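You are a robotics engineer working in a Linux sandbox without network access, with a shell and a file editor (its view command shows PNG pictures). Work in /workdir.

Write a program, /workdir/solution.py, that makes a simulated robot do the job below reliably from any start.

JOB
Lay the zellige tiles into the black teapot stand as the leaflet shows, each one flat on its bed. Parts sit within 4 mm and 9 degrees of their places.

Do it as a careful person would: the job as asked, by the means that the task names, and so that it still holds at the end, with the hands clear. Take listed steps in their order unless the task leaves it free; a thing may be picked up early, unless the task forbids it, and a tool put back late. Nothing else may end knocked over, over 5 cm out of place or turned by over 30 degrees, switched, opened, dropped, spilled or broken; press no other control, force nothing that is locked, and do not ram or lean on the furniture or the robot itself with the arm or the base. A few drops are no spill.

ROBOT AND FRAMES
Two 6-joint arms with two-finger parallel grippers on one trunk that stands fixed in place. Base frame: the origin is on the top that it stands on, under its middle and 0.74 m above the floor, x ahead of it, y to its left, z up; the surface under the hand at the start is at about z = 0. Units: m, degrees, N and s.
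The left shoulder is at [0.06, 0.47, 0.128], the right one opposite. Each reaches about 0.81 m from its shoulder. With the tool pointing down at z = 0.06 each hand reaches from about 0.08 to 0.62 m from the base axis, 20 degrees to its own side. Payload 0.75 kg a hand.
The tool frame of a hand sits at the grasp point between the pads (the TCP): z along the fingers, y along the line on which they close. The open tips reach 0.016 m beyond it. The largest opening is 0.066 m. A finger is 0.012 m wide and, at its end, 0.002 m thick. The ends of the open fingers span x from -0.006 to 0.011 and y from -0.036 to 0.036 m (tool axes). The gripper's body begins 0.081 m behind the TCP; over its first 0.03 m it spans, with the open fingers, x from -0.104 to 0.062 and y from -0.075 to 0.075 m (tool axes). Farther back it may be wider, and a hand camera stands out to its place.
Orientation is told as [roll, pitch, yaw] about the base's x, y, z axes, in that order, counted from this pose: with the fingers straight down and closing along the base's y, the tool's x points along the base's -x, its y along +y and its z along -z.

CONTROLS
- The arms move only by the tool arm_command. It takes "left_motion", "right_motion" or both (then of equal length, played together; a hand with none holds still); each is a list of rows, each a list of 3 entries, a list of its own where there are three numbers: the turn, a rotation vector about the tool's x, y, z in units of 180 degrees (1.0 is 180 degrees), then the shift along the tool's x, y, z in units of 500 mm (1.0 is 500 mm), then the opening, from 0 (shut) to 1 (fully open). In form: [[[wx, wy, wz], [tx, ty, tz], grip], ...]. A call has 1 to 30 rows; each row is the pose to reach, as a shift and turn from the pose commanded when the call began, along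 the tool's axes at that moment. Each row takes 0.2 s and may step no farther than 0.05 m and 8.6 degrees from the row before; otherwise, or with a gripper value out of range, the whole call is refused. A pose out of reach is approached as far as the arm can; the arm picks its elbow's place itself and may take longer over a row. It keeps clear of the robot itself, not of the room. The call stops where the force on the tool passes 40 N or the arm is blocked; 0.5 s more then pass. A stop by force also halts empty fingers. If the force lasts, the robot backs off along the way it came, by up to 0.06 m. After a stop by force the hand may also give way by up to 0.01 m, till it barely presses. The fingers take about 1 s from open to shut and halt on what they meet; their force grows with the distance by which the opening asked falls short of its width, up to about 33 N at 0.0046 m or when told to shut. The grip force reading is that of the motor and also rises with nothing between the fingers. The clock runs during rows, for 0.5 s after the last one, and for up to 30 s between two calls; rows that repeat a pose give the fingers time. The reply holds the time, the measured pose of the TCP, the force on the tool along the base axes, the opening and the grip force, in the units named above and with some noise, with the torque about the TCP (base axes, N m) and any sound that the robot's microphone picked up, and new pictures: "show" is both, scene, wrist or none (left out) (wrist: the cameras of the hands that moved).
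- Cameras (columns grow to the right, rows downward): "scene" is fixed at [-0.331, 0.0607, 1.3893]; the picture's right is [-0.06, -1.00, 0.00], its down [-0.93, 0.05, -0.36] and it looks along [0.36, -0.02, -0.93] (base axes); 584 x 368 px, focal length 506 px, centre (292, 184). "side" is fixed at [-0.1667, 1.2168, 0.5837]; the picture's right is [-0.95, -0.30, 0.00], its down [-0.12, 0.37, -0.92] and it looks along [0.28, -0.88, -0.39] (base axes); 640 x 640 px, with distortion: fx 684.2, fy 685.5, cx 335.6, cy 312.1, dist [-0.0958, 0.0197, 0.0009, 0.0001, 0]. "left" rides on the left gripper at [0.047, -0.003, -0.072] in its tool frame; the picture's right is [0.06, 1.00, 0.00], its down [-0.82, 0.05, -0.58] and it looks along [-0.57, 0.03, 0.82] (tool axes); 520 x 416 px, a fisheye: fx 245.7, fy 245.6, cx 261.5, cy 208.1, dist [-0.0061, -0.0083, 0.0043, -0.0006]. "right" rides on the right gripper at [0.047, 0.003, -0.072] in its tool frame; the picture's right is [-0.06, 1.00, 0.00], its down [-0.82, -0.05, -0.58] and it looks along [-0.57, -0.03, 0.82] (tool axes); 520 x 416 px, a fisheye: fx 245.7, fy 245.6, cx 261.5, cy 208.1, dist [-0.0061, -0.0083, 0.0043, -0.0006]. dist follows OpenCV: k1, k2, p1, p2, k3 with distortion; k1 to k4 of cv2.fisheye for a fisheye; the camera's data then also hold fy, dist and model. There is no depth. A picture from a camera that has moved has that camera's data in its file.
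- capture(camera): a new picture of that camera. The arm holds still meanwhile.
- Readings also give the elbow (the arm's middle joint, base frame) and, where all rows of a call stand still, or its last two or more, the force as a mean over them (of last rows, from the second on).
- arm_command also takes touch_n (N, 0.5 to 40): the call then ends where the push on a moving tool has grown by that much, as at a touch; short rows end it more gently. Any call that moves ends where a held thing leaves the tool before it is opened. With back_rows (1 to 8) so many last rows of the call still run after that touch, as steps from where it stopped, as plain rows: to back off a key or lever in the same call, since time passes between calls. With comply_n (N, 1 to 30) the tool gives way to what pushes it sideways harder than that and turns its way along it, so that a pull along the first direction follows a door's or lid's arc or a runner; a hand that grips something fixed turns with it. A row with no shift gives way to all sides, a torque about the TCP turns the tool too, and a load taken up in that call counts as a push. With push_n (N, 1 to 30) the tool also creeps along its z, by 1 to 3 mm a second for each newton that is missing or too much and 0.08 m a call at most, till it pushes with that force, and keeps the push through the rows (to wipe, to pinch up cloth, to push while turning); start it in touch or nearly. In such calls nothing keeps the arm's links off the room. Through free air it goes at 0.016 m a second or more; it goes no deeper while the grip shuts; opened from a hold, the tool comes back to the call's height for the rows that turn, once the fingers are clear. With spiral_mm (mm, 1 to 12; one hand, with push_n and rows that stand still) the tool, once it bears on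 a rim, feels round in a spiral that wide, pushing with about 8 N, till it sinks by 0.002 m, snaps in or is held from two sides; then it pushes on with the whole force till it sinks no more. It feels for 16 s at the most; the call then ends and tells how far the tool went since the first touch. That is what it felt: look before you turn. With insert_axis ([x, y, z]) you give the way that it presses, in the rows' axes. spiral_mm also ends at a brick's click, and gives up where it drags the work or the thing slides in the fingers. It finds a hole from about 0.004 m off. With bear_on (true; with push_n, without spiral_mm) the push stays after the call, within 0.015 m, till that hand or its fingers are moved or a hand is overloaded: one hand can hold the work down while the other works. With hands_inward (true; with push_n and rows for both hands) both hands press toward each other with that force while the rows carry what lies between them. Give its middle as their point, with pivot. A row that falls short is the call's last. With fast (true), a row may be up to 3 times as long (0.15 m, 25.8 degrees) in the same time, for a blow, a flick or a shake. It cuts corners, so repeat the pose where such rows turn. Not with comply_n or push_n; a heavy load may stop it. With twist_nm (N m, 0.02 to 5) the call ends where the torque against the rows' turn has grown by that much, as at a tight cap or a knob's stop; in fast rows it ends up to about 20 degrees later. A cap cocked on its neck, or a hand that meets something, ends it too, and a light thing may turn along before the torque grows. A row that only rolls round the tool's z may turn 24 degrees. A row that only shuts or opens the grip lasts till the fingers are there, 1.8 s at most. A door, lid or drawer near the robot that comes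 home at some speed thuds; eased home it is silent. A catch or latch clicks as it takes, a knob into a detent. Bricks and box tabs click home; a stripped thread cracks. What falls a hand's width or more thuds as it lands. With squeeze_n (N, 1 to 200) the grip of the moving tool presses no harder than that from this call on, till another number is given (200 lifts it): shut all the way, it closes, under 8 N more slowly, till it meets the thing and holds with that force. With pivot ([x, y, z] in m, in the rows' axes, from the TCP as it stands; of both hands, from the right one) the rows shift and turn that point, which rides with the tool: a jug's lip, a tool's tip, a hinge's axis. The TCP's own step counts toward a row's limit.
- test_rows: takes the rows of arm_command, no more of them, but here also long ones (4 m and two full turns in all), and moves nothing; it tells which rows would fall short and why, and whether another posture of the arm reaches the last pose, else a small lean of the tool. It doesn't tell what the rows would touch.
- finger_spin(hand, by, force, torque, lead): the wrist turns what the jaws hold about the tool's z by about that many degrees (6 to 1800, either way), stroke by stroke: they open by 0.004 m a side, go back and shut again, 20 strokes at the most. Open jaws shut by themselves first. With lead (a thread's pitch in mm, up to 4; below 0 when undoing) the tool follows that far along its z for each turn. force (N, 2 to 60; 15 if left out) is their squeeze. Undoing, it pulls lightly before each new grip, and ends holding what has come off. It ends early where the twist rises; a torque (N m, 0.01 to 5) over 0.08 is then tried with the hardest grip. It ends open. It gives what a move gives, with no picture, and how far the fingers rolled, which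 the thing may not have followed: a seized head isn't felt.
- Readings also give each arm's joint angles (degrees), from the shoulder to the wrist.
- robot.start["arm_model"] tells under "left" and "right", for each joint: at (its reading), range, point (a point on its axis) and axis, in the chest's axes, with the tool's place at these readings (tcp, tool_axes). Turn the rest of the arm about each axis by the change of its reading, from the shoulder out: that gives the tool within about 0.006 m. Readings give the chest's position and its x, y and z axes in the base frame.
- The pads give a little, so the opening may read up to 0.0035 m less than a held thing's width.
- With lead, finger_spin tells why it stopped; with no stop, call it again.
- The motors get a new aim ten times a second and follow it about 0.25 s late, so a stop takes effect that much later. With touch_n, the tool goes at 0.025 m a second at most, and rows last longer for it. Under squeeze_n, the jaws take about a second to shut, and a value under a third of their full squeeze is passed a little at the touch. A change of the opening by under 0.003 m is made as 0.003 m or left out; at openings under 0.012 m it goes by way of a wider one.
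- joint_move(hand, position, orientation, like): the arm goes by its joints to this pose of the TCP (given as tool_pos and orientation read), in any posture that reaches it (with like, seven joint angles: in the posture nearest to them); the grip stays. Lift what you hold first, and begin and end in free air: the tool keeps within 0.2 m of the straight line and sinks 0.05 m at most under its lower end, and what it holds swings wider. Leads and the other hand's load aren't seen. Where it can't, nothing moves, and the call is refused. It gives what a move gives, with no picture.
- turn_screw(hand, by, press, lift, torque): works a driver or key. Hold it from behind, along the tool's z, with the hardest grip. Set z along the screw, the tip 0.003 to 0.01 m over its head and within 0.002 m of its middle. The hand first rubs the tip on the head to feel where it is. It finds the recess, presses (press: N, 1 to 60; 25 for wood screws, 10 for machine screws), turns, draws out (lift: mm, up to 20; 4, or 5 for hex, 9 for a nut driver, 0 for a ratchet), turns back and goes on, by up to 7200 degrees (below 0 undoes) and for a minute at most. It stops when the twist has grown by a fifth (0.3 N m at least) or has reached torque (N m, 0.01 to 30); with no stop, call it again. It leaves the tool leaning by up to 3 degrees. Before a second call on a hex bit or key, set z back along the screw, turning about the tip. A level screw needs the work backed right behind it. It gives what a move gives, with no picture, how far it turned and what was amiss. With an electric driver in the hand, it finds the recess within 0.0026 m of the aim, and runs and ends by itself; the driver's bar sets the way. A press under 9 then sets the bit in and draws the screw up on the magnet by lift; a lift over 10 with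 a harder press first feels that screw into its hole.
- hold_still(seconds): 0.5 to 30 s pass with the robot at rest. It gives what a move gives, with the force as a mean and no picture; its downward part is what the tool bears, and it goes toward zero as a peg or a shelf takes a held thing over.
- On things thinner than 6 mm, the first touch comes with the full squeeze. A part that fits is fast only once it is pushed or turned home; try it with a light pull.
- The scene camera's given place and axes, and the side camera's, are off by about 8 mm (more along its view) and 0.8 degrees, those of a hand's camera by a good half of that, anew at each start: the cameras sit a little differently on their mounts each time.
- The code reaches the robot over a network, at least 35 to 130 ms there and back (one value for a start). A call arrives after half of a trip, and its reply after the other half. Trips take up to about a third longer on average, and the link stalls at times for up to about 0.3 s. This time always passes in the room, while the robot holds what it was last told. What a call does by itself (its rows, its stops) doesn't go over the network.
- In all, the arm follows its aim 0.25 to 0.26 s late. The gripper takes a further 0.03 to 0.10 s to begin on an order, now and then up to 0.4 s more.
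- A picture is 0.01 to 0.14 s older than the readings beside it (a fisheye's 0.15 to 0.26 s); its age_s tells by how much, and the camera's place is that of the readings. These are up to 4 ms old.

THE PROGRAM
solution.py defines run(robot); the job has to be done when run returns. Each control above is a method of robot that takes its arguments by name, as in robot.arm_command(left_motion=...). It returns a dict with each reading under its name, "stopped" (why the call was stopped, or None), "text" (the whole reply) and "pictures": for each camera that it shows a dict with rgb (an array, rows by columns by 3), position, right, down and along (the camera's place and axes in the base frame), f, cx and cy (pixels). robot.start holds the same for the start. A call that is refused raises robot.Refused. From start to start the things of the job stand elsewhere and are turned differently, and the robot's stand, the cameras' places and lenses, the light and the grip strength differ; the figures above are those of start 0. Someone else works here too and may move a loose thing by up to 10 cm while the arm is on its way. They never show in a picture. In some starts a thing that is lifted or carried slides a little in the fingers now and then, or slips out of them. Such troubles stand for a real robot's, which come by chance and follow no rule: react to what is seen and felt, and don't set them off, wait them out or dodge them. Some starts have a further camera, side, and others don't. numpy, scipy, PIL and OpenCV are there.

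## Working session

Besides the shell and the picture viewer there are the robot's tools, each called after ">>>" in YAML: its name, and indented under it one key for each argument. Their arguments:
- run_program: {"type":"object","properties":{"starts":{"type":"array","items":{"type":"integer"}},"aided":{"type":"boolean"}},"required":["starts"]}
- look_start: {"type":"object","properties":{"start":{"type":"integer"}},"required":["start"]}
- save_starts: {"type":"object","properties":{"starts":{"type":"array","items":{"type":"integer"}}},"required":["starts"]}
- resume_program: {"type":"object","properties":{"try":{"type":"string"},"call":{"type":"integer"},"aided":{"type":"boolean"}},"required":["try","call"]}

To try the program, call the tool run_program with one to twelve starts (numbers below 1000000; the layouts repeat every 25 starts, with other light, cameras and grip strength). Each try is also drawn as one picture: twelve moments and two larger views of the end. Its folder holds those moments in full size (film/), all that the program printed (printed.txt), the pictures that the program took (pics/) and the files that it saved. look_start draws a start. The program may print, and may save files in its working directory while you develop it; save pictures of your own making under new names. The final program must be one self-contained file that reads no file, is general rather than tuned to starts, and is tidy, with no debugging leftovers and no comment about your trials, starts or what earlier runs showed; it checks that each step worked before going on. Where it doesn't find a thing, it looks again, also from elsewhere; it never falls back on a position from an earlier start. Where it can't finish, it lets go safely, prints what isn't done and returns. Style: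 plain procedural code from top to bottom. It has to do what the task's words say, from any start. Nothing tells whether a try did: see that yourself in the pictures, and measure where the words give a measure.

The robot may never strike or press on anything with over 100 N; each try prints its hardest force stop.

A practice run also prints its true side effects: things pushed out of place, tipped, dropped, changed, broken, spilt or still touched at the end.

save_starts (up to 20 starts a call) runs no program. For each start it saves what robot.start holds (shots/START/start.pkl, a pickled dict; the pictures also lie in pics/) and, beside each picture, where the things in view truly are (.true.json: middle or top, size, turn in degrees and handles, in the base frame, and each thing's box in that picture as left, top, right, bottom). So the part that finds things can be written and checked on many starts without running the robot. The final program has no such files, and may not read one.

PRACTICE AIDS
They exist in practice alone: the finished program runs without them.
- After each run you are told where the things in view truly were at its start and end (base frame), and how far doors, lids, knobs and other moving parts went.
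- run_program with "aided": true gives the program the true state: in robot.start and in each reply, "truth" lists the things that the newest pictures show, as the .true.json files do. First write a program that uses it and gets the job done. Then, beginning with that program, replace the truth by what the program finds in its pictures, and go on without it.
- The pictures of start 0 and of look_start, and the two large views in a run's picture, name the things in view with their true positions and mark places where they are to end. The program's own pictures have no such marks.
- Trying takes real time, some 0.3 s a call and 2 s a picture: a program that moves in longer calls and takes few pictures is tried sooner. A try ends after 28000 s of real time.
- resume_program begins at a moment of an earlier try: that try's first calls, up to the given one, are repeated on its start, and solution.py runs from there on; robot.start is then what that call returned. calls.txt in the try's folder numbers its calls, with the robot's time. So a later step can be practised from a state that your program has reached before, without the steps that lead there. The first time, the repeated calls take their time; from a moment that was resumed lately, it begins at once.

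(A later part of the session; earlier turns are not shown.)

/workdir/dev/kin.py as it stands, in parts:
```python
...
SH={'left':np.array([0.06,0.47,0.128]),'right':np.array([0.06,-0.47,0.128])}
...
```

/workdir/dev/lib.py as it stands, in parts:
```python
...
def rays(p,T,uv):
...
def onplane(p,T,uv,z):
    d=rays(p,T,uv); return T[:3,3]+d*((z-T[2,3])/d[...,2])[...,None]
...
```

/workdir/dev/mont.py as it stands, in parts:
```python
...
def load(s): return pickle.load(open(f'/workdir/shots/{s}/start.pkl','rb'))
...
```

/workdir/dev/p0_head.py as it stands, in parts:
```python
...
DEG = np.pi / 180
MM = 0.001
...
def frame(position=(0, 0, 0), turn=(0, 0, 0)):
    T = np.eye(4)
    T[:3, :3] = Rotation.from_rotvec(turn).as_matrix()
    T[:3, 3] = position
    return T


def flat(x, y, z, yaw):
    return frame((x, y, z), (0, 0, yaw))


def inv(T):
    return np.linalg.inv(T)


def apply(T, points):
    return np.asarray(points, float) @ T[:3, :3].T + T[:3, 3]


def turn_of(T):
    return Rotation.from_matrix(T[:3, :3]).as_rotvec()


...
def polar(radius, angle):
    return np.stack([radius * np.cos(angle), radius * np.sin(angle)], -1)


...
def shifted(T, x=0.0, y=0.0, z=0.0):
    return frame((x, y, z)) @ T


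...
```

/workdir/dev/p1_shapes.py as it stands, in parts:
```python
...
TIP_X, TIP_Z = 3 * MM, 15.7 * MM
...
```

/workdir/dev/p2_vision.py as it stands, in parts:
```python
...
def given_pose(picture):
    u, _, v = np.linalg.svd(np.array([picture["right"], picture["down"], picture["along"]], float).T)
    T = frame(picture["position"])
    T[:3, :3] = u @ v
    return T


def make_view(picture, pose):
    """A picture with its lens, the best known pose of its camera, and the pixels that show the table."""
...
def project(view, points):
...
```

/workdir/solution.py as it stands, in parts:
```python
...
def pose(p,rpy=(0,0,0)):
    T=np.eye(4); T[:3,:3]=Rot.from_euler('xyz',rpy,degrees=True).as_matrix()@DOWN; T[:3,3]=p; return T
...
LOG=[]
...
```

View /workdir/dev/v.png

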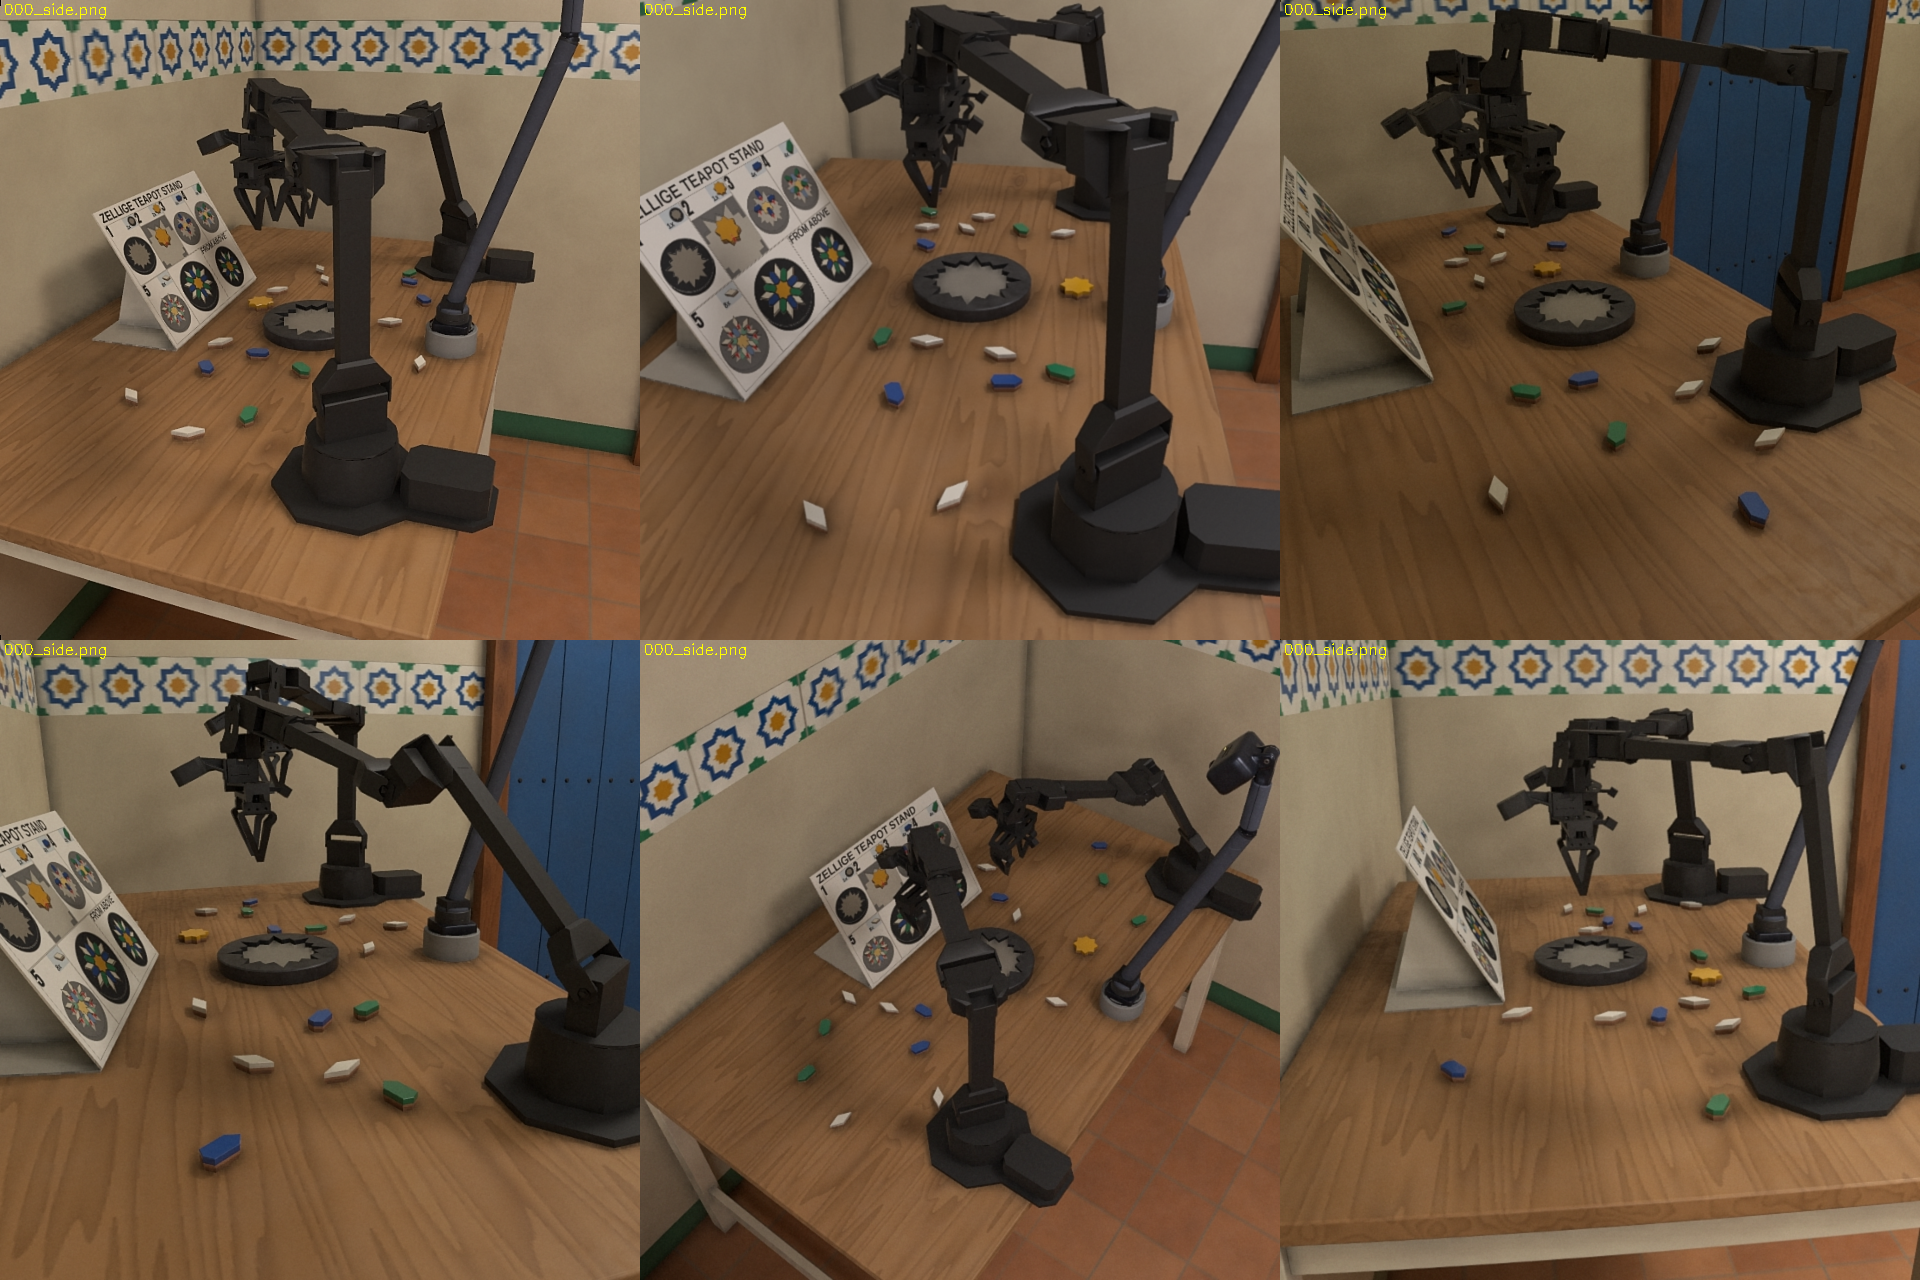

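View /workdir/dev/v2.png

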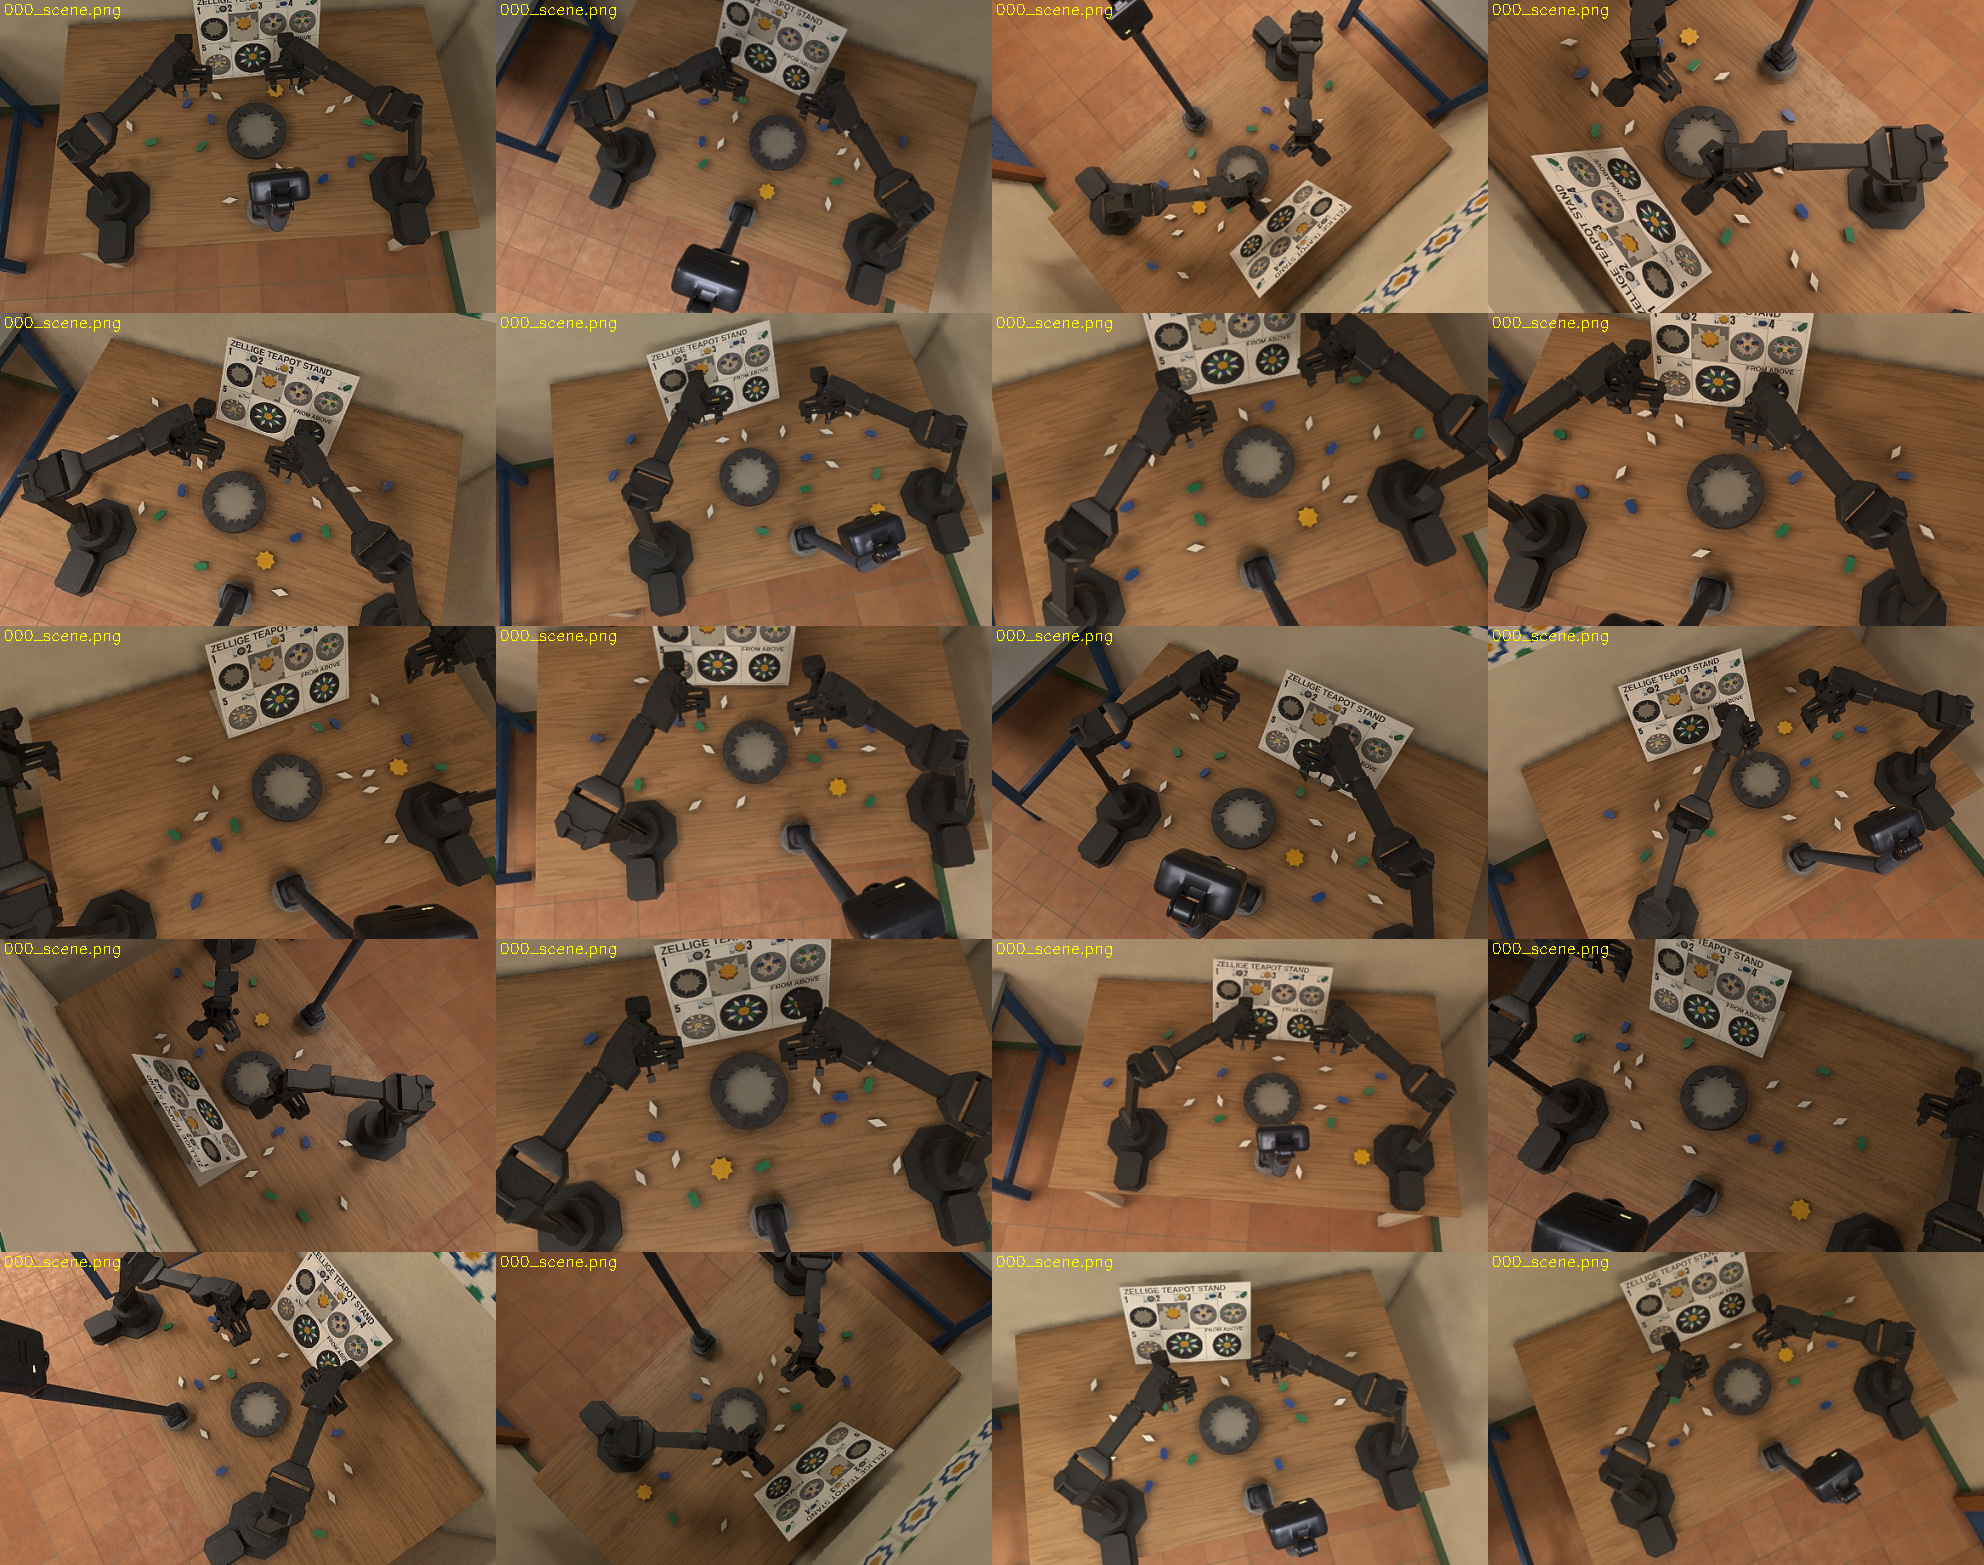

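```bash
cd /workdir/dev; ls ../shots/*/pics/*side.png | head -6; cat > lf1.py <<'EOF'
from dl import *
import lib
def view(s,cam):
    p=pickle.load(open(f'../shots/{s}/start.pkl','rb'))['pictures'][cam]; return make_view(p,given_pose(p))
def corners(x,y,yaw,w,h,lean):
    return apply(flat(x,y,0,yaw),[(h*np.sin(lean),w/2,h*np.cos(lean)),(h*np.sin(lean),-w/2,h*np.cos(lean)),(0,-w/2,0),(0,w/2,0)])
obs={1:[(717,-5),(848,28),(819,116),(718,68)],2:[(1259,298),(1352,206),(1307,180),(1230,255)],4:[(227,337),(360,376),(330,468),(216,424)],5:[(645,357),(770,320),(779,398),(668,428)],
 11:[(1618,686),(1741,649),(1752,730),(1647,761)],18:[(1119,1283),(1251,1282),(1251,1358),(1134,1364)],12:[(1*205,1186),(133,1053),(186,1063),(247,1161)],17:[(812,1541),(895,1447),(843,1421),(754,1497)]}
for s,o in obs.items():
    v=view(s,'scene'); o=(np.array(o)-(496*(s%4),313*(s//4)))/.85
    f=least_squares(lambda x:(project(v,corners(*x))-o).ravel(),[.5,0,0,.35,.25,.6]); print(s,f.x*[1000,1000,1/DEG,1000,1000,1/DEG],np.abs(f.fun).max(),json.load(open(f'../shots/{s}/pics/000_scene.true.json'))[0]['centre'] if 1 else 0)
# mast: foot, knee
for s,uv in ((1,[(741,213)]),(2,[(1194,121)])): print(lib.onplane(pickle.load(open(f'../shots/{s}/start.pkl','rb'))['pictures']['scene'],view(s,'scene').pose,(np.array(uv)-(496*(s%4),0))/.85,0.03))
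p=pickle.load(open('../shots/0/start.pkl','rb'))['pictures']['side']; T=given_pose(p)
for uv in [(427,346),(477,348),(452,322),(457,295),(520,155),(570,42),(573,0)]:
    d=lib.rays(p,T,uv); print(uv,(T[:3,3]-d*T[1,3]/d[1])*1000)
EOF
python lf1.py
```

```text
../shots/0/pics/000_side.png
../shots/1/pics/000_side.png
../shots/10/pics/000_side.png
../shots/11/pics/000_side.png
../shots/12/pics/000_side.png
../shots/13/pics/000_side.pngTraceback (most recent call last):
  File "/workdir/dev/lf1.py", line 11, in <module>
    f=least_squares(lambda x:(project(v,corners(*x))-o).ravel(),[.5,0,0,.35,.25,.6]); print(s,f.x*[1000,1000,1/DEG,1000,1000,1/DEG],np.abs(f.fun).max(),json.load(open(f'../shots/{s}/pics/000_scene.true.json'))[0]['centre'] if 1 else 0)
                                                                                                                                                        ~~~~~~~~~~~~~~~~~~~~~~~~~~~~~~~~~~~~~~~~~~~~~~~~~~~~~~~~~^^^
KeyError: 0
```

```bash
cd /workdir/dev; head -c 700 ../shots/1/pics/000_scene.true.json; echo; sed -i "s/,json.load(open(f'..\/shots\/{s}\/pics\/000_scene.true.json'))\[0\]\['centre'\] if 1 else 0//" lf1.py; python lf1.py
```

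```text
{"time_s": 0.0, "things": [{"name": "teapot stand", "centre": [0.29, -0.035, 0.013], "size": [0.208, 0.208, 0.026], "yaw": -86.0, "tilt": 0, "foot_top_z": [0.0, 0.026], "box": [297, 135, 364, 201]}, {"name": "star tile", "centre": [0.108, -0.058, 0.008], "size": [0.06, 0.06, 0.016], "yaw": 139.0, "tilt": 0, "foot_top_z": [0.0, 0.016], "box": [309, 216, 328, 235]}, {"name": "petal tile", "centre": [0.2, 0.226, 0.008], "size": [0.045, 0.022, 0.016], "yaw": -172.0, "tilt": 0, "foot_top_z": [0.0, 0.016], "box": [238, 160, 247, 174]}, {"name": "diamond tile", "centre": [0.384, 0.498, 0.008], "size": [0.051, 0.021, 0.016], "yaw": -40.0, "tilt": 0, "foot_top_z": [0.0, 0.016]}, {"name": "diamond til
1 [489.83  76.19  -0.75 420.58 335.63  21.77] 9.5081948651723
2 [ 496.71  -44.72    1.47 -424.38  296.36   29.33] 0.21901978609582784
4 [516.7   61.22  -1.45 428.64 323.71  32.88] 4.326348465392385
5 [523.15 158.3    5.94 427.48 296.57  27.76] 1.632475637431254
11 [543.43  58.09  -9.99 409.1  329.3   22.1 ] 1.1767783835191494
18 [546.3  149.51 -10.45 430.44 295.33  35.25] 1.5905908296810338
12 [486.35  95.05  -2.54 452.26 289.48  31.14] 5.529989757632791
17 [ 551.41  -57.99   -0.8  -410.8   274.53   40.83] 9.774791259896688
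[[0.01 0.01 0.03]]
[[ 0.01 -0.01  0.03]]
(427, 346) [31.27  0.   -4.92]
(477, 348) [-65.74   0.     5.01]
(452, 322) [-14.3   0.   52.9]
(457, 295) [-20.01   0.   109.33]
(520, 155) [-108.67    0.    375.59]
(570, 42) [-167.06    0.    554.77]
(573, 0) [-163.81    0.    614.99]
```

```bash
cd /workdir/dev; cat > t.py <<'EOF'
from dl import *
st=pickle.load(open('../shots/0/start.pkl','rb')); print(json.dumps(st['arm_model']['right'])[:1500]); print(st.keys())
for s in range(20):
    T={}
    for f in glob.glob(f'../shots/{s}/pics/*.true.json'):
        for t in json.load(open(f))['things']: T[tuple(t['centre'])]=t
    T=list(T.values()); S=[t for t in T if 'stand' in t['name']][0]; P=np.array([t['centre'][:2] for t in T if t is not S])
    d=np.minimum(*[np.linalg.norm(P-kin.SH[h][:2],axis=1) for h in kin.SH]); dd=np.linalg.norm(P[:,None]-P,axis=2)+np.eye(len(P))
    print(s,len(P),S['centre'][:2],S['yaw'],'near',np.sort(d)[:2].round(3),'far',d.max().round(3),'mast',np.linalg.norm(P,axis=1).min().round(3),'stand',np.linalg.norm(P-S['centre'][:2],axis=1).min().round(3),'pair',dd.min().round(3),'x',P[:,0].min(),P[:,0].max(),'y',P[:,1].min(),P[:,1].max())
EOF
python t.py
```

```text
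{"at": [53.32, 22.72, 0.0, 61.35, -0.01, 97.17, 52.9], "range": [[-175.0, 175.0], [-104.0, 70.0], [0.0, 0.0], [2.0, 178.0], [-175.0, 175.0], [-105.0, 126.0], [-175.0, 175.0]], "point": [[0.06, -0.47, -0.048], [0.06, -0.47, 0.0], [0.06, -0.47, 0.0], [0.162, -0.333, 0.2538], [0.2808, -0.1735, 0.2744], [0.3403, -0.0937, 0.2847], [0.3389, -0.0955, 0.18]], "axis": [[0.0, 0.0, 1.0], [-0.802, 0.5973, 0.0], [0.0, 0.0, 0.0], [-0.802, 0.5973, 0.0], [0.5941, 0.7977, 0.1033], [-0.802, 0.5973, -0.0001], [-0.0128, -0.0174, -0.9998]], "slides": [false, false, false, false, false, false, false], "tcp": [0.3378, -0.0972, 0.085], "tool_axes": [[-0.9999, -0.0065, 0.0121], [-0.0067, 0.9998, -0.0173], [-0.012, -0.0174, -0.9998]]}
dict_keys(['stopped', 'text', 'time', 'left_tool_pos', 'left_orientation', 'left_force', 'left_wrist_torque', 'left_grip_width', 'left_grasp_force', 'left_joint angles', 'left_elbow', 'right_tool_pos', 'right_orientation', 'right_force', 'right_wrist_torque', 'right_grip_width', 'right_grasp_force', 'right_joint angles', 'right_elbow', 'chest position', 'chest axes', 'pictures', 'arm_model'])
0 15 [0.285, 0.0] -90.0 near [0.14 0.18] far 0.545 mast 0.111 stand 0.161 pair 0.061 x 0.04 0.476 y -0.392 0.442
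1 15 [0.29, -0.035] -86.0 near [0.18 0.21] far 0.474 mast 0.123 stand 0.183 pair 0.069 x 0.108 0.452 y -0.472 0.498
2 15 [0.285, 0.0] -90.0 near [0.2  0.22] far 0.594 mast 0.137 stand 0.147 pair 0.068 x 0.092 0.432 y -0.505 0.364
3 15 [0.33, 0.022] -159.0 near [0.24 0.24] far 0.53 mast 0.167 stand 0.207 pair 0.062 x 0.097 0.52 y -0.475 0.495
4 15 [0.285, 0.1] -90.0 near [0.14 0.21] far 0.495 mast 0.137 stand 0.18 pair 0.091 x 0.057 0.553 y -0.303 0.605
5 15 [0.257, 0.133] -86.0 near [0.2 0.2] far 0.564 mast 0.145 stand 0.16 pair 0.079 x 0.047 0.486 y -0.304 0.598
6 15 [0.29, -0.104] -91.0 near [0.15 0.16] far 0.526 mast 0.183 stand 0.155 pair 0.082 x 0.094 0.466 y -0.585 0.327
7 15 [0.274, 0.027] -88.0 near [0.14 0.17] far 0.535 mast 0.107 stand 0.18 pair 0.07 x 0.095 0.483 y -0.511 0.53
8 15 [0.285, -0.1] -90.0 near [0.15 0.16] far 0.517 mast 0.24 stand 0.179 pair 0.053 x 0.042 0.476 y -0.565 0.247
9 15 [0.285, 0.1] -90.0 near [0.18 0.23] far 0.514 mast 0.205 stand 0.15 pair 0.075 x 0.087 0.565 y -0.364 0.601
10 15 [0.221, 0.127] 112.0 near [0.14 0.14] far 0.576 mast 0.198 stand 0.207 pair 0.08 x 0.091 0.492 y -0.337 0.641
11 15 [0.31, -0.029] -95.0 near [0.21 0.23] far 0.536 mast 0.148 stand 0.168 pair 0.077 x 0.043 0.575 y -0.398 0.483
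12 15 [0.312, 0.075] -86.0 near [0.12 0.21] far 0.531 mast 0.149 stand 0.172 pair 0.057 x 0.09 0.517 y -0.456 0.603
13 15 [0.333, -0.002] -73.0 near [0.13 0.19] far 0.492 mast 0.13 stand 0.183 pair 0.064 x 0.076 0.548 y -0.35 0.407
14 15 [0.228, -0.001] -168.0 near [0.15 0.22] far 0.562 mast 0.1 stand 0.169 pair 0.069 x -0.035 0.475 y -0.357 0.614
15 15 [0.285, 0.1] -90.0 near [0.19 0.19] far 0.545 mast 0.143 stand 0.176 pair 0.067 x 0.092 0.515 y -0.357 0.476
16 15 [0.272, -0.129] -84.0 near [0.15 0.2 ] far 0.619 mast 0.118 stand 0.192 pair 0.065 x 0.055 0.469 y -0.597 0.35
17 15 [0.286, -0.106] -90.0 near [0.18 0.19] far 0.569 mast 0.145 stand 0.157 pair 0.083 x 0.106 0.522 y -0.541 0.405
18 15 [0.268, 0.041] 89.0 near [0.14 0.17] far 0.582 mast 0.318 stand 0.165 pair 0.064 x 0.117 0.553 y -0.455 0.481
19 15 [0.277, -0.004] -93.0 near [0.18 0.21] far 0.561 mast 0.265 stand 0.154 pair 0.063 x 0.09 0.429 y -0.52 0.524
```

```bash
cd /workdir/dev; python - <<'EOF'
import pickle
for s in range(20):
    P=pickle.load(open(f'../shots/{s}/start.pkl','rb'))['pictures']
    print(s,{k:(p.get('model'),p.get('dist') is not None,p['rgb'].shape[:2],round(p['f'])) for k,p in P.items() if k in('scene','left')})
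EOF
cat > p3_arms.py <<'EOF'


# ---------------------------------------------------------------- the arms

SHOULDERS = {"left": np.array([0.06, 0.47, 0.128]), "right": np.array([0.06, -0.47, 0.128])}
UPPER_ARM, FOREARM, HAND, ELBOW_SET = 0.306, 0.300, 0.1997, 11.2 * DEG
FULL_OPENING = 0.066
DOWN = np.diag([-1.0, 1.0, -1.0, 1.0])
FLANGE = np.array([[0.0, 0, 1], [0, 1, 0], [-1, 0, 0]])
FINGERTIPS = np.array([TIP_X, 0, TIP_Z])


def spin(axis, angle):
    R, i, j = np.eye(3), (axis + 1) % 3, (axis + 2) % 3
    R[i, i] = R[j, j] = np.cos(angle)
    R[j, i], R[i, j] = np.sin(angle), -np.sin(angle)
    return R


def forward(arm, q):
    """The tool's pose for the angles of waist, shoulder, elbow, forearm, wrist and tool."""
    upper = spin(2, q[0]) @ spin(1, q[1])
    fore = upper @ spin(1, q[2] - np.pi / 2)
    hand = fore @ spin(0, q[3]) @ spin(1, q[4]) @ spin(0, q[5])
    T = np.eye(4)
    T[:3, :3] = hand @ FLANGE
    T[:3, 3] = arm.shoulder + UPPER_ARM * upper[:, 2] + FOREARM * fore[:, 0] + HAND * hand[:, 0]
    return T


def inverse(arm, T):
    wrist = T[:3, 3] - HAND * T[:3, 2] - arm.shoulder
    waist = np.arctan2(wrist[1], wrist[0])
    elbow = np.arccos(np.clip((wrist @ wrist - UPPER_ARM ** 2 - FOREARM ** 2) / (2 * UPPER_ARM * FOREARM), -1, 1))
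    shoulder = np.arctan2(np.hypot(*wrist[:2]), wrist[2]) - np.arctan2(FOREARM * np.sin(elbow), UPPER_ARM + FOREARM * np.cos(elbow))
    M = (spin(2, waist) @ spin(1, shoulder + elbow - np.pi / 2)).T @ T[:3, :3] @ FLANGE.T
    return np.array([waist, shoulder, elbow, np.arctan2(M[1, 0], -M[2, 0]), np.arccos(np.clip(M[0, 0], -1, 1)),
                     np.arctan2(M[0, 1], M[0, 2])])


def tool_pose(arm):
    """Where the tool truly is: the motors' angles are off by offsets that differ from start to start."""
    return forward(arm, arm.q + arm.offsets)


def joints_for(arm, T):
    return inverse(arm, T) - arm.offsets


def tips_of(T):
    return apply(T, FINGERTIPS)


def pointing_down(x, y, z, yaw, pitch=0.0):
    """The tool's pose with the fingertips at a point; a pitch leans the hand about the line on which they close."""
    return flat(x, y, z, yaw) @ frame(turn=(0, pitch, 0)) @ DOWN @ frame(-FINGERTIPS)


def take_readings(arm, reply):
    T = frame(reply[arm.name + "_tool_pos"], Rotation.from_euler("xyz", reply[arm.name + "_orientation"], degrees=True).as_rotvec())
    arm.q, arm.opening, arm.reply = inverse(arm, T @ DOWN), reply[arm.name + "_grip_width"], reply


def make_arm(robot, name):
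    """An arm's state. A joint trails its aim by one lag while it rises and by another while it falls."""
    arm = SimpleNamespace(robot=robot, name=name, shoulder=SHOULDERS[name], side=np.sign(SHOULDERS[name][1]), offsets=np.zeros(6),
                          grip=1.0, lag_rising=np.array([-0.25, 0.5, 0.3, -0.05, -0.05, -0.3]) * DEG,
                          lag_falling=np.array([0.25, 1.5, 0.8, 0.05, 0.05, 0.3]) * DEG)
    take_readings(arm, robot.start)
    arm.mount = inv(tool_pose(arm)) @ given_pose(robot.start["pictures"][name])
    return arm


def jump(arm, q):
    """Goes to these angles by the joints; from then on the commanded pose is known."""
    T = forward(arm, q)
    like = np.insert(q + np.array([0, -ELBOW_SET, ELBOW_SET, 0, 0, 0]), 2, 0) * np.sign(arm.axes)
    take_readings(arm, arm.robot.joint_move(hand=arm.name, position=T[:3, 3].tolist(), like=(like / DEG).tolist(),
                                            orientation=Rotation.from_matrix((T @ DOWN)[:3, :3]).as_euler("xyz", degrees=True).tolist()))
    arm.aim = q


def play(arm, aims, **options):
    """Sends joint aims as rows, each relative to the last commanded pose."""
    before = arm.q
    for first in range(0, len(aims), 30):
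        steps = [inv(forward(arm, arm.aim)) @ forward(arm, q) for q in aims[first:first + 30]]
        rows = [[(turn_of(T) / np.pi).tolist(), (T[:3, 3] / 0.5).tolist(), float(arm.grip)] for T in steps]
        take_readings(arm, arm.robot.arm_command(**{arm.name + "_motion": rows}, **options))
        arm.aim = aims[first:first + 30][-1]
        if arm.reply["stopped"]:
            raise Interrupted(arm.reply["stopped"])
    lag = np.clip(arm.q - arm.aim, np.array([-0.45, -0.1, -0.1, -0.1, -0.1, -0.5]) * DEG, np.array([0.45, 2.4, 1.5, 0.1, 0.1, 0.5]) * DEG)
    arm.lag_rising += 0.25 * (arm.q - before > 0.15 * DEG) * (lag - arm.lag_rising)
    arm.lag_falling += 0.25 * (before - arm.q > 0.15 * DEG) * (lag - arm.lag_falling)


def aim_for(arm, q):
    """The aim that brings the joints to these angles in spite of their friction."""
    way, lag = q - arm.q, arm.q - arm.aim
    return q - np.select([way > 1e-4, way < -1e-4], [np.minimum(lag, arm.lag_rising), np.maximum(lag, arm.lag_falling)], lag)


def rows_between(arm, a, b, step):
    A, B = forward(arm, a), forward(arm, b)
    swing = max(np.linalg.norm(B[:3, 3] - A[:3, 3]), 0.45 * np.abs(b - a)[:3].max()) / step
    return np.linspace(a, b, 1 + max(1, int(np.ceil(max(swing, np.abs(b - a).sum() / (8 * DEG))))))[1:]


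def pose_error(T, goal):
    """How far the fingertips have to shift and the tool has to turn, in the base's axes."""
    return np.r_[tips_of(goal) - tips_of(T), turn_of(goal @ inv(T))]


def fine_joints(arm, goal):
    """Angles for a short way. The big joints, which stick, stay put where the wrist can do it by leaning a little."""
    here = tool_pose(arm)
    scale = np.array([0.2 * MM, 0.2 * MM, 0.8 * MM, 0.7 * DEG, 0.7 * DEG, 0.3 * DEG])
    J = np.stack([pose_error(here, forward(arm, arm.q + arm.offsets + 1e-5 * e)) / 1e-5 / scale for e in np.eye(6)], 1)
    error = pose_error(here, goal) / scale
    options = []
    for used in itertools.product((0, 1), repeat=5):
        used = np.array(used + (1,))
        step = np.linalg.lstsq(J * used, error, rcond=None)[0] * used
        options.append((np.sum((error - J @ step) ** 2) + used @ (1.2, 1.5, 1.5, 0.7, 0.7, 0), step))
    step = min(options, key=lambda option: option[0])[1]
    step[5] *= abs(step[5]) > 0.25 * DEG
    return arm.q + step


def nudge(arm, goal, **options):
    play(arm, rows_between(arm, arm.aim, aim_for(arm, fine_joints(arm, goal)), 10 * MM), **options)


def is_near(T, goal, across, up):
    error = pose_error(T, goal)
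    return np.hypot(*error[:2]) < across and abs(error[2]) < up and np.hypot(*error[3:5]) < 1.3 * DEG and abs(error[5]) < across / 0.035


def settle(arm, goal, across, up):
    """Nudges the tool until it is that near to the goal."""
    for _ in range(12):
        if is_near(tool_pose(arm), goal, across, up):
            return True
        nudge(arm, goal)
    return False
EOF
cat > e7.py <<'EOF'
import pickle
class Interrupted(Exception): pass
def run(robot):
    rng=np.random.default_rng(2); LOG=[]
    arms=[make_arm(robot,n) for n in ('right','left')]
    for a in arms:
        a.axes=np.array([a.side*-1,1,1,1,-a.side,1,-a.side])
        jump(a,joints_for(a,pointing_down(0.33,0.42*a.side,0.2,0))); print(a.q/DEG,a.reply[a.name+'_joint angles'])
    for a in arms:
        for k in range(14):
            az=-a.side*rng.uniform(45,70)*DEG; r=rng.uniform(0.38,0.575); xy=a.shoulder[:2]+polar(r,az); yaw=az+rng.uniform(-80,80)*DEG
            G=pointing_down(*xy,0.06,yaw)
            q=joints_for(a,shifted(G,z=0.035)); play(a,rows_between(a,a.aim,aim_for(a,q),0.03))
            for stage,(dz,across,up) in enumerate(((0.025,0.002,0.003),(0.017,0.001,0.0015),(0.009,0.0005,0.0012),(0,0.0008,0.001))):
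                g=shifted(G,z=dz)
                for it in range(12):
                    e=pose_error(tool_pose(a),g); B=spin(2,az)
                    LOG.append((a.name,k,r,stage,it,np.r_[e[:3]@B*1000,e[3:]@B/DEG],a.q/DEG,a.aim/DEG,fine_joints(a,g)/DEG))
                    if is_near(tool_pose(a),g,across,up): break
                    nudge(a,g)
            for it in range(2):
                e=pose_error(tool_pose(a),shifted(G,z=0.012)); LOG.append((a.name,k,r,4,it,np.r_[e[:3]@B*1000,e[3:]@B/DEG],a.q/DEG,a.aim/DEG,a.q/DEG))
                nudge(a,shifted(G,z=0.012))
        print(a.lag_rising/DEG,a.lag_falling/DEG)
        print(robot.test_rows(**{a.name+'_motion':[[[0,0,0],[0,0,-0.05],1],[[0,0,0],[-0.9,0,0],1]]}))
        jump(a,joints_for(a,pointing_down(0.33,0.42*a.side,0.2,0)))
    pickle.dump(LOG,open('log.pkl','wb'))
EOF
cat p0_head.py p1_shapes.py p2_vision.py p3_arms.py e7.py > ../solution.py
```

```text
0 {'scene': (None, False, (368, 584), 506), 'left': ('fisheye', True, (416, 520), 246)}
1 {'scene': (None, False, (368, 584), 384), 'left': ('fisheye', True, (416, 520), 246)}
2 {'scene': (None, False, (368, 584), 448), 'left': ('fisheye', True, (416, 520), 246)}
3 {'scene': (None, False, (368, 584), 480), 'left': ('fisheye', True, (416, 520), 246)}
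4 {'scene': (None, False, (368, 584), 412), 'left': ('fisheye', True, (416, 520), 246)}
5 {'scene': (None, False, (368, 584), 506), 'left': ('fisheye', True, (416, 520), 246)}
6 {'scene': (None, False, (368, 584), 453), 'left': ('fisheye', True, (416, 520), 246)}
7 {'scene': (None, False, (368, 584), 506), 'left': ('fisheye', True, (416, 520), 246)}
8 {'scene': (None, False, (368, 584), 456), 'left': ('fisheye', True, (416, 520), 246)}
9 {'scene': (None, False, (368, 584), 425), 'left': ('fisheye', True, (416, 520), 246)}
10 {'scene': (None, False, (368, 584), 437), 'left': ('fisheye', True, (416, 520), 246)}
11 {'scene': (None, False, (368, 584), 506), 'left': ('fisheye', True, (416, 520), 246)}
12 {'scene': (None, False, (368, 584), 495), 'left': ('fisheye', True, (416, 520), 246)}
13 {'scene': (None, False, (368, 584), 506), 'left': ('fisheye', True, (416, 520), 246)}
14 {'scene': (None, False, (368, 584), 506), 'left': ('fisheye', True, (416, 520), 246)}
15 {'scene': (None, False, (368, 584), 448), 'left': ('fisheye', True, (416, 520), 246)}
16 {'scene': (None, False, (368, 584), 362), 'left': ('fisheye', True, (416, 520), 246)}
17 {'scene': (None, False, (368, 584), 474), 'left': ('fisheye', True, (416, 520), 246)}
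18 {'scene': (None, False, (368, 584), 506), 'left': ('fisheye', True, (416, 520), 246)}
19 {'scene': (None, False, (368, 584), 506), 'left': ('fisheye', True, (416, 520), 246)}
```

>>> run_program:
  starts: [3,4]

```text
start 3: the program ran to its end; ended at 543 s after 529 calls; force stops 0; side effects: none; picture: runs/011_start3/film.png
truly, at the start (base frame, m): teapot stand middle [0.33, 0.022, 0.013], turned -159.0 degrees; star tile middle [0.134, -0.244, 0.008], turned -1.0 degrees; petal tile middle [0.097, 0.136, 0.008], turned 89.0 degrees; diamond tile middle [0.395, 0.253, 0.008], turned 109.0 degrees; diamond tile middle [0.369, 0.421, 0.008], turned -130.0 degrees; petal tile middle [0.457, 0.256, 0.008], turned -156.0 degrees; diamond tile middle [0.443, -0.306, 0.008], turned 67.0 degrees; diamond tile middle [0.152, -0.083, 0.008], turned -15.0 degrees; diamond tile middle [0.231, 0.22, 0.008], turned 94.0 degrees; petal tile middle [0.186, -0.165, 0.008], turned -176.0 degrees; diamond tile middle [0.374, 0.495, 0.008], turned -122.0 degrees; petal tile middle [0.265, 0.35, 0.008], turned 81.0 degrees; diamond tile middle [0.446, -0.149, 0.008], turned 19.0 degrees; diamond tile middle [0.403, -0.475, 0.008], turned 144.0 degrees; petal tile middle [0.52, -0.206, 0.008], turned 40.0 degrees; petal tile middle [0.219, -0.286, 0.008], turned 36.0 degrees
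truly, at the end (base frame, m): teapot stand middle [0.33, 0.022, 0.013], turned -159.0 degrees; star tile middle [0.134, -0.244, 0.008], turned -1.0 degrees; petal tile middle [0.097, 0.136, 0.008], turned 89.0 degrees; diamond tile middle [0.395, 0.253, 0.008], turned 109.0 degrees; diamond tile middle [0.369, 0.421, 0.008], turned -130.0 degrees; petal tile middle [0.457, 0.256, 0.008], turned -156.0 degrees; diamond tile middle [0.443, -0.306, 0.008], turned 67.0 degrees; diamond tile middle [0.152, -0.083, 0.008], turned -15.0 degrees; diamond tile middle [0.231, 0.22, 0.008], turned 94.0 degrees; petal tile middle [0.186, -0.165, 0.008], turned -176.0 degrees; diamond tile middle [0.374, 0.495, 0.008], turned -122.0 degrees; petal tile middle [0.265, 0.35, 0.008], turned 81.0 degrees; diamond tile middle [0.446, -0.149, 0.008], turned 19.0 degrees; diamond tile middle [0.403, -0.475, 0.008], turned 144.0 degrees; petal tile middle [0.52, -0.206, 0.008], turned 40.0 degrees; petal tile middle [0.219, -0.286, 0.008], turned 36.0 degrees
[10.5522094  -3.09625606 97.43394724  0.10136555 86.7622038  10.44455288] [10.6, -14.3, 0.0, 108.6, 0.1, 86.9, 10.4]
[-1.05912196e+01 -3.19454048e+00  9.75254918e+01 -8.56393985e-02
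  8.66703966e+01 -1.05846259e+01] [10.6, -14.4, 0.0, 108.7, 0.1, 86.7, 10.5]
[-0.27651947  0.87158515  0.4784776   0.06655115 -0.08686693 -0.35524806] [ 0.16526921  1.97174295  0.81969856  0.04541333 -0.08801248  0.16274584]
{'stopped': None, 'text': 'right hand would fall short: row 2 (row 2: the arm is stretched; short by 0.432 m and 0.0 degrees; no clear posture reaches the last pose from here)', 'right hand would fall short': 'row 2 (row 2: the arm is stretched; short by 0.432 m and 0.0 degrees; no clear posture reaches the last pose from here)', 'pictures': {}}
[-0.20440894  0.41218732  0.80080704  0.04725627 -0.00991313 -0.38158706] [ 0.25698509  1.61254618  1.17204836  0.03922464 -0.0549607   0.29830657]
{'stopped': None, 'text': 'left hand would fall short: row 2 (row 2: the arm is stretched; short by 0.433 m and 0.0 degrees; no clear posture reaches the last pose from here)', 'left hand would fall short': 'row 2 (row 2: the arm is stretched; short by 0.433 m and 0.0 degrees; no clear posture reaches the last pose from here)', 'pictures': {}}

start 4: the program ran to its end; ended at 474 s after 438 calls; force stops 0; side effects: none; picture: runs/011_start4/film.png
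truly, at the start (base frame, m): teapot stand middle [0.285, 0.1, 0.013], turned -90.0 degrees; star tile middle [0.137, -0.053, 0.008], turned 5.0 degrees; petal tile middle [0.267, 0.279, 0.008], turned 21.0 degrees; diamond tile middle [0.373, 0.578, 0.008], turned 118.0 degrees; diamond tile middle [0.553, 0.501, 0.008], turned 53.0 degrees; petal tile middle [0.057, 0.131, 0.008], turned 104.0 degrees; diamond tile middle [0.336, -0.303, 0.008], turned 67.0 degrees; diamond tile middle [0.45, -0.266, 0.008], turned -85.0 degrees; diamond tile middle [0.375, 0.256, 0.008], turned -140.0 degrees; petal tile middle [0.458, -0.175, 0.008], turned 44.0 degrees; diamond tile middle [0.168, 0.378, 0.008], turned -169.0 degrees; petal tile middle [0.215, 0.605, 0.008], turned 150.0 degrees; diamond tile middle [0.366, -0.158, 0.008], turned 52.0 degrees; diamond tile middle [0.061, -0.123, 0.008], turned 94.0 degrees; petal tile middle [0.282, -0.21, 0.008], turned -147.0 degrees; petal tile middle [0.235, -0.124, 0.008], turned -41.0 degrees
truly, at the end (base frame, m): teapot stand middle [0.285, 0.1, 0.013], turned -90.0 degrees; star tile middle [0.137, -0.053, 0.008], turned 5.0 degrees; petal tile middle [0.267, 0.279, 0.008], turned 21.0 degrees; diamond tile middle [0.373, 0.578, 0.008], turned 118.0 degrees; diamond tile middle [0.553, 0.501, 0.008], turned 53.0 degrees; petal tile middle [0.057, 0.131, 0.008], turned 104.0 degrees; diamond tile middle [0.336, -0.303, 0.008], turned 67.0 degrees; diamond tile middle [0.45, -0.266, 0.008], turned -85.0 degrees; diamond tile middle [0.375, 0.256, 0.008], turned -140.0 degrees; petal tile middle [0.458, -0.175, 0.008], turned 44.0 degrees; diamond tile middle [0.168, 0.378, 0.008], turned -169.0 degrees; petal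 tile middle [0.215, 0.605, 0.008], turned 150.0 degrees; diamond tile middle [0.366, -0.158, 0.008], turned 52.0 degrees; diamond tile middle [0.061, -0.123, 0.008], turned 94.0 degrees; petal tile middle [0.282, -0.21, 0.008], turned -147.0 degrees; petal tile middle [0.235, -0.124, 0.008], turned -41.0 degrees
[ 1.06543857e+01 -3.03488984e+00  9.74555273e+01  4.15426372e-02
  8.68940012e+01  1.05493899e+01] [10.7, -14.3, 0.0, 108.6, 0.0, 87.0, 10.6]
[-1.05259374e+01 -3.24079929e+00  9.76075768e+01  1.04222726e-02
  8.66529714e+01 -1.07248931e+01] [10.6, -14.4, 0.0, 108.7, 0.0, 86.8, 10.8]
[-0.25578909  0.9433204   0.37361285 -0.05787884  0.04252049 -0.14137716] [ 0.35705584  2.05837217  0.57269025 -0.014391   -0.00544118  0.34117708]
{'stopped': None, 'text': 'right hand would fall short: row 2 (row 2: the arm is stretched; short by 0.429 m and 0.0 degrees; no clear posture reaches the last pose from here)', 'right hand would fall short': 'row 2 (row 2: the arm is stretched; short by 0.429 m and 0.0 degrees; no clear posture reaches the last pose from here)', 'pictures': {}}
[-0.27907358  0.90478074  1.07865571  0.03957341 -0.07340212 -0.23291497] [ 0.21650446  1.7452221   0.92401931  0.05543598 -0.07476503  0.26510269]
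{'stopped': None, 'text': 'left hand would fall short: row 2 (row 2: the arm is stretched; short by 0.432 m and 0.0 degrees; no clear posture reaches the last pose from here)', 'left hand would fall short': 'row 2 (row 2: the arm is stretched; short by 0.432 m and 0.0 degrees; no clear posture reaches the last pose from here)', 'pictures': {}}
```

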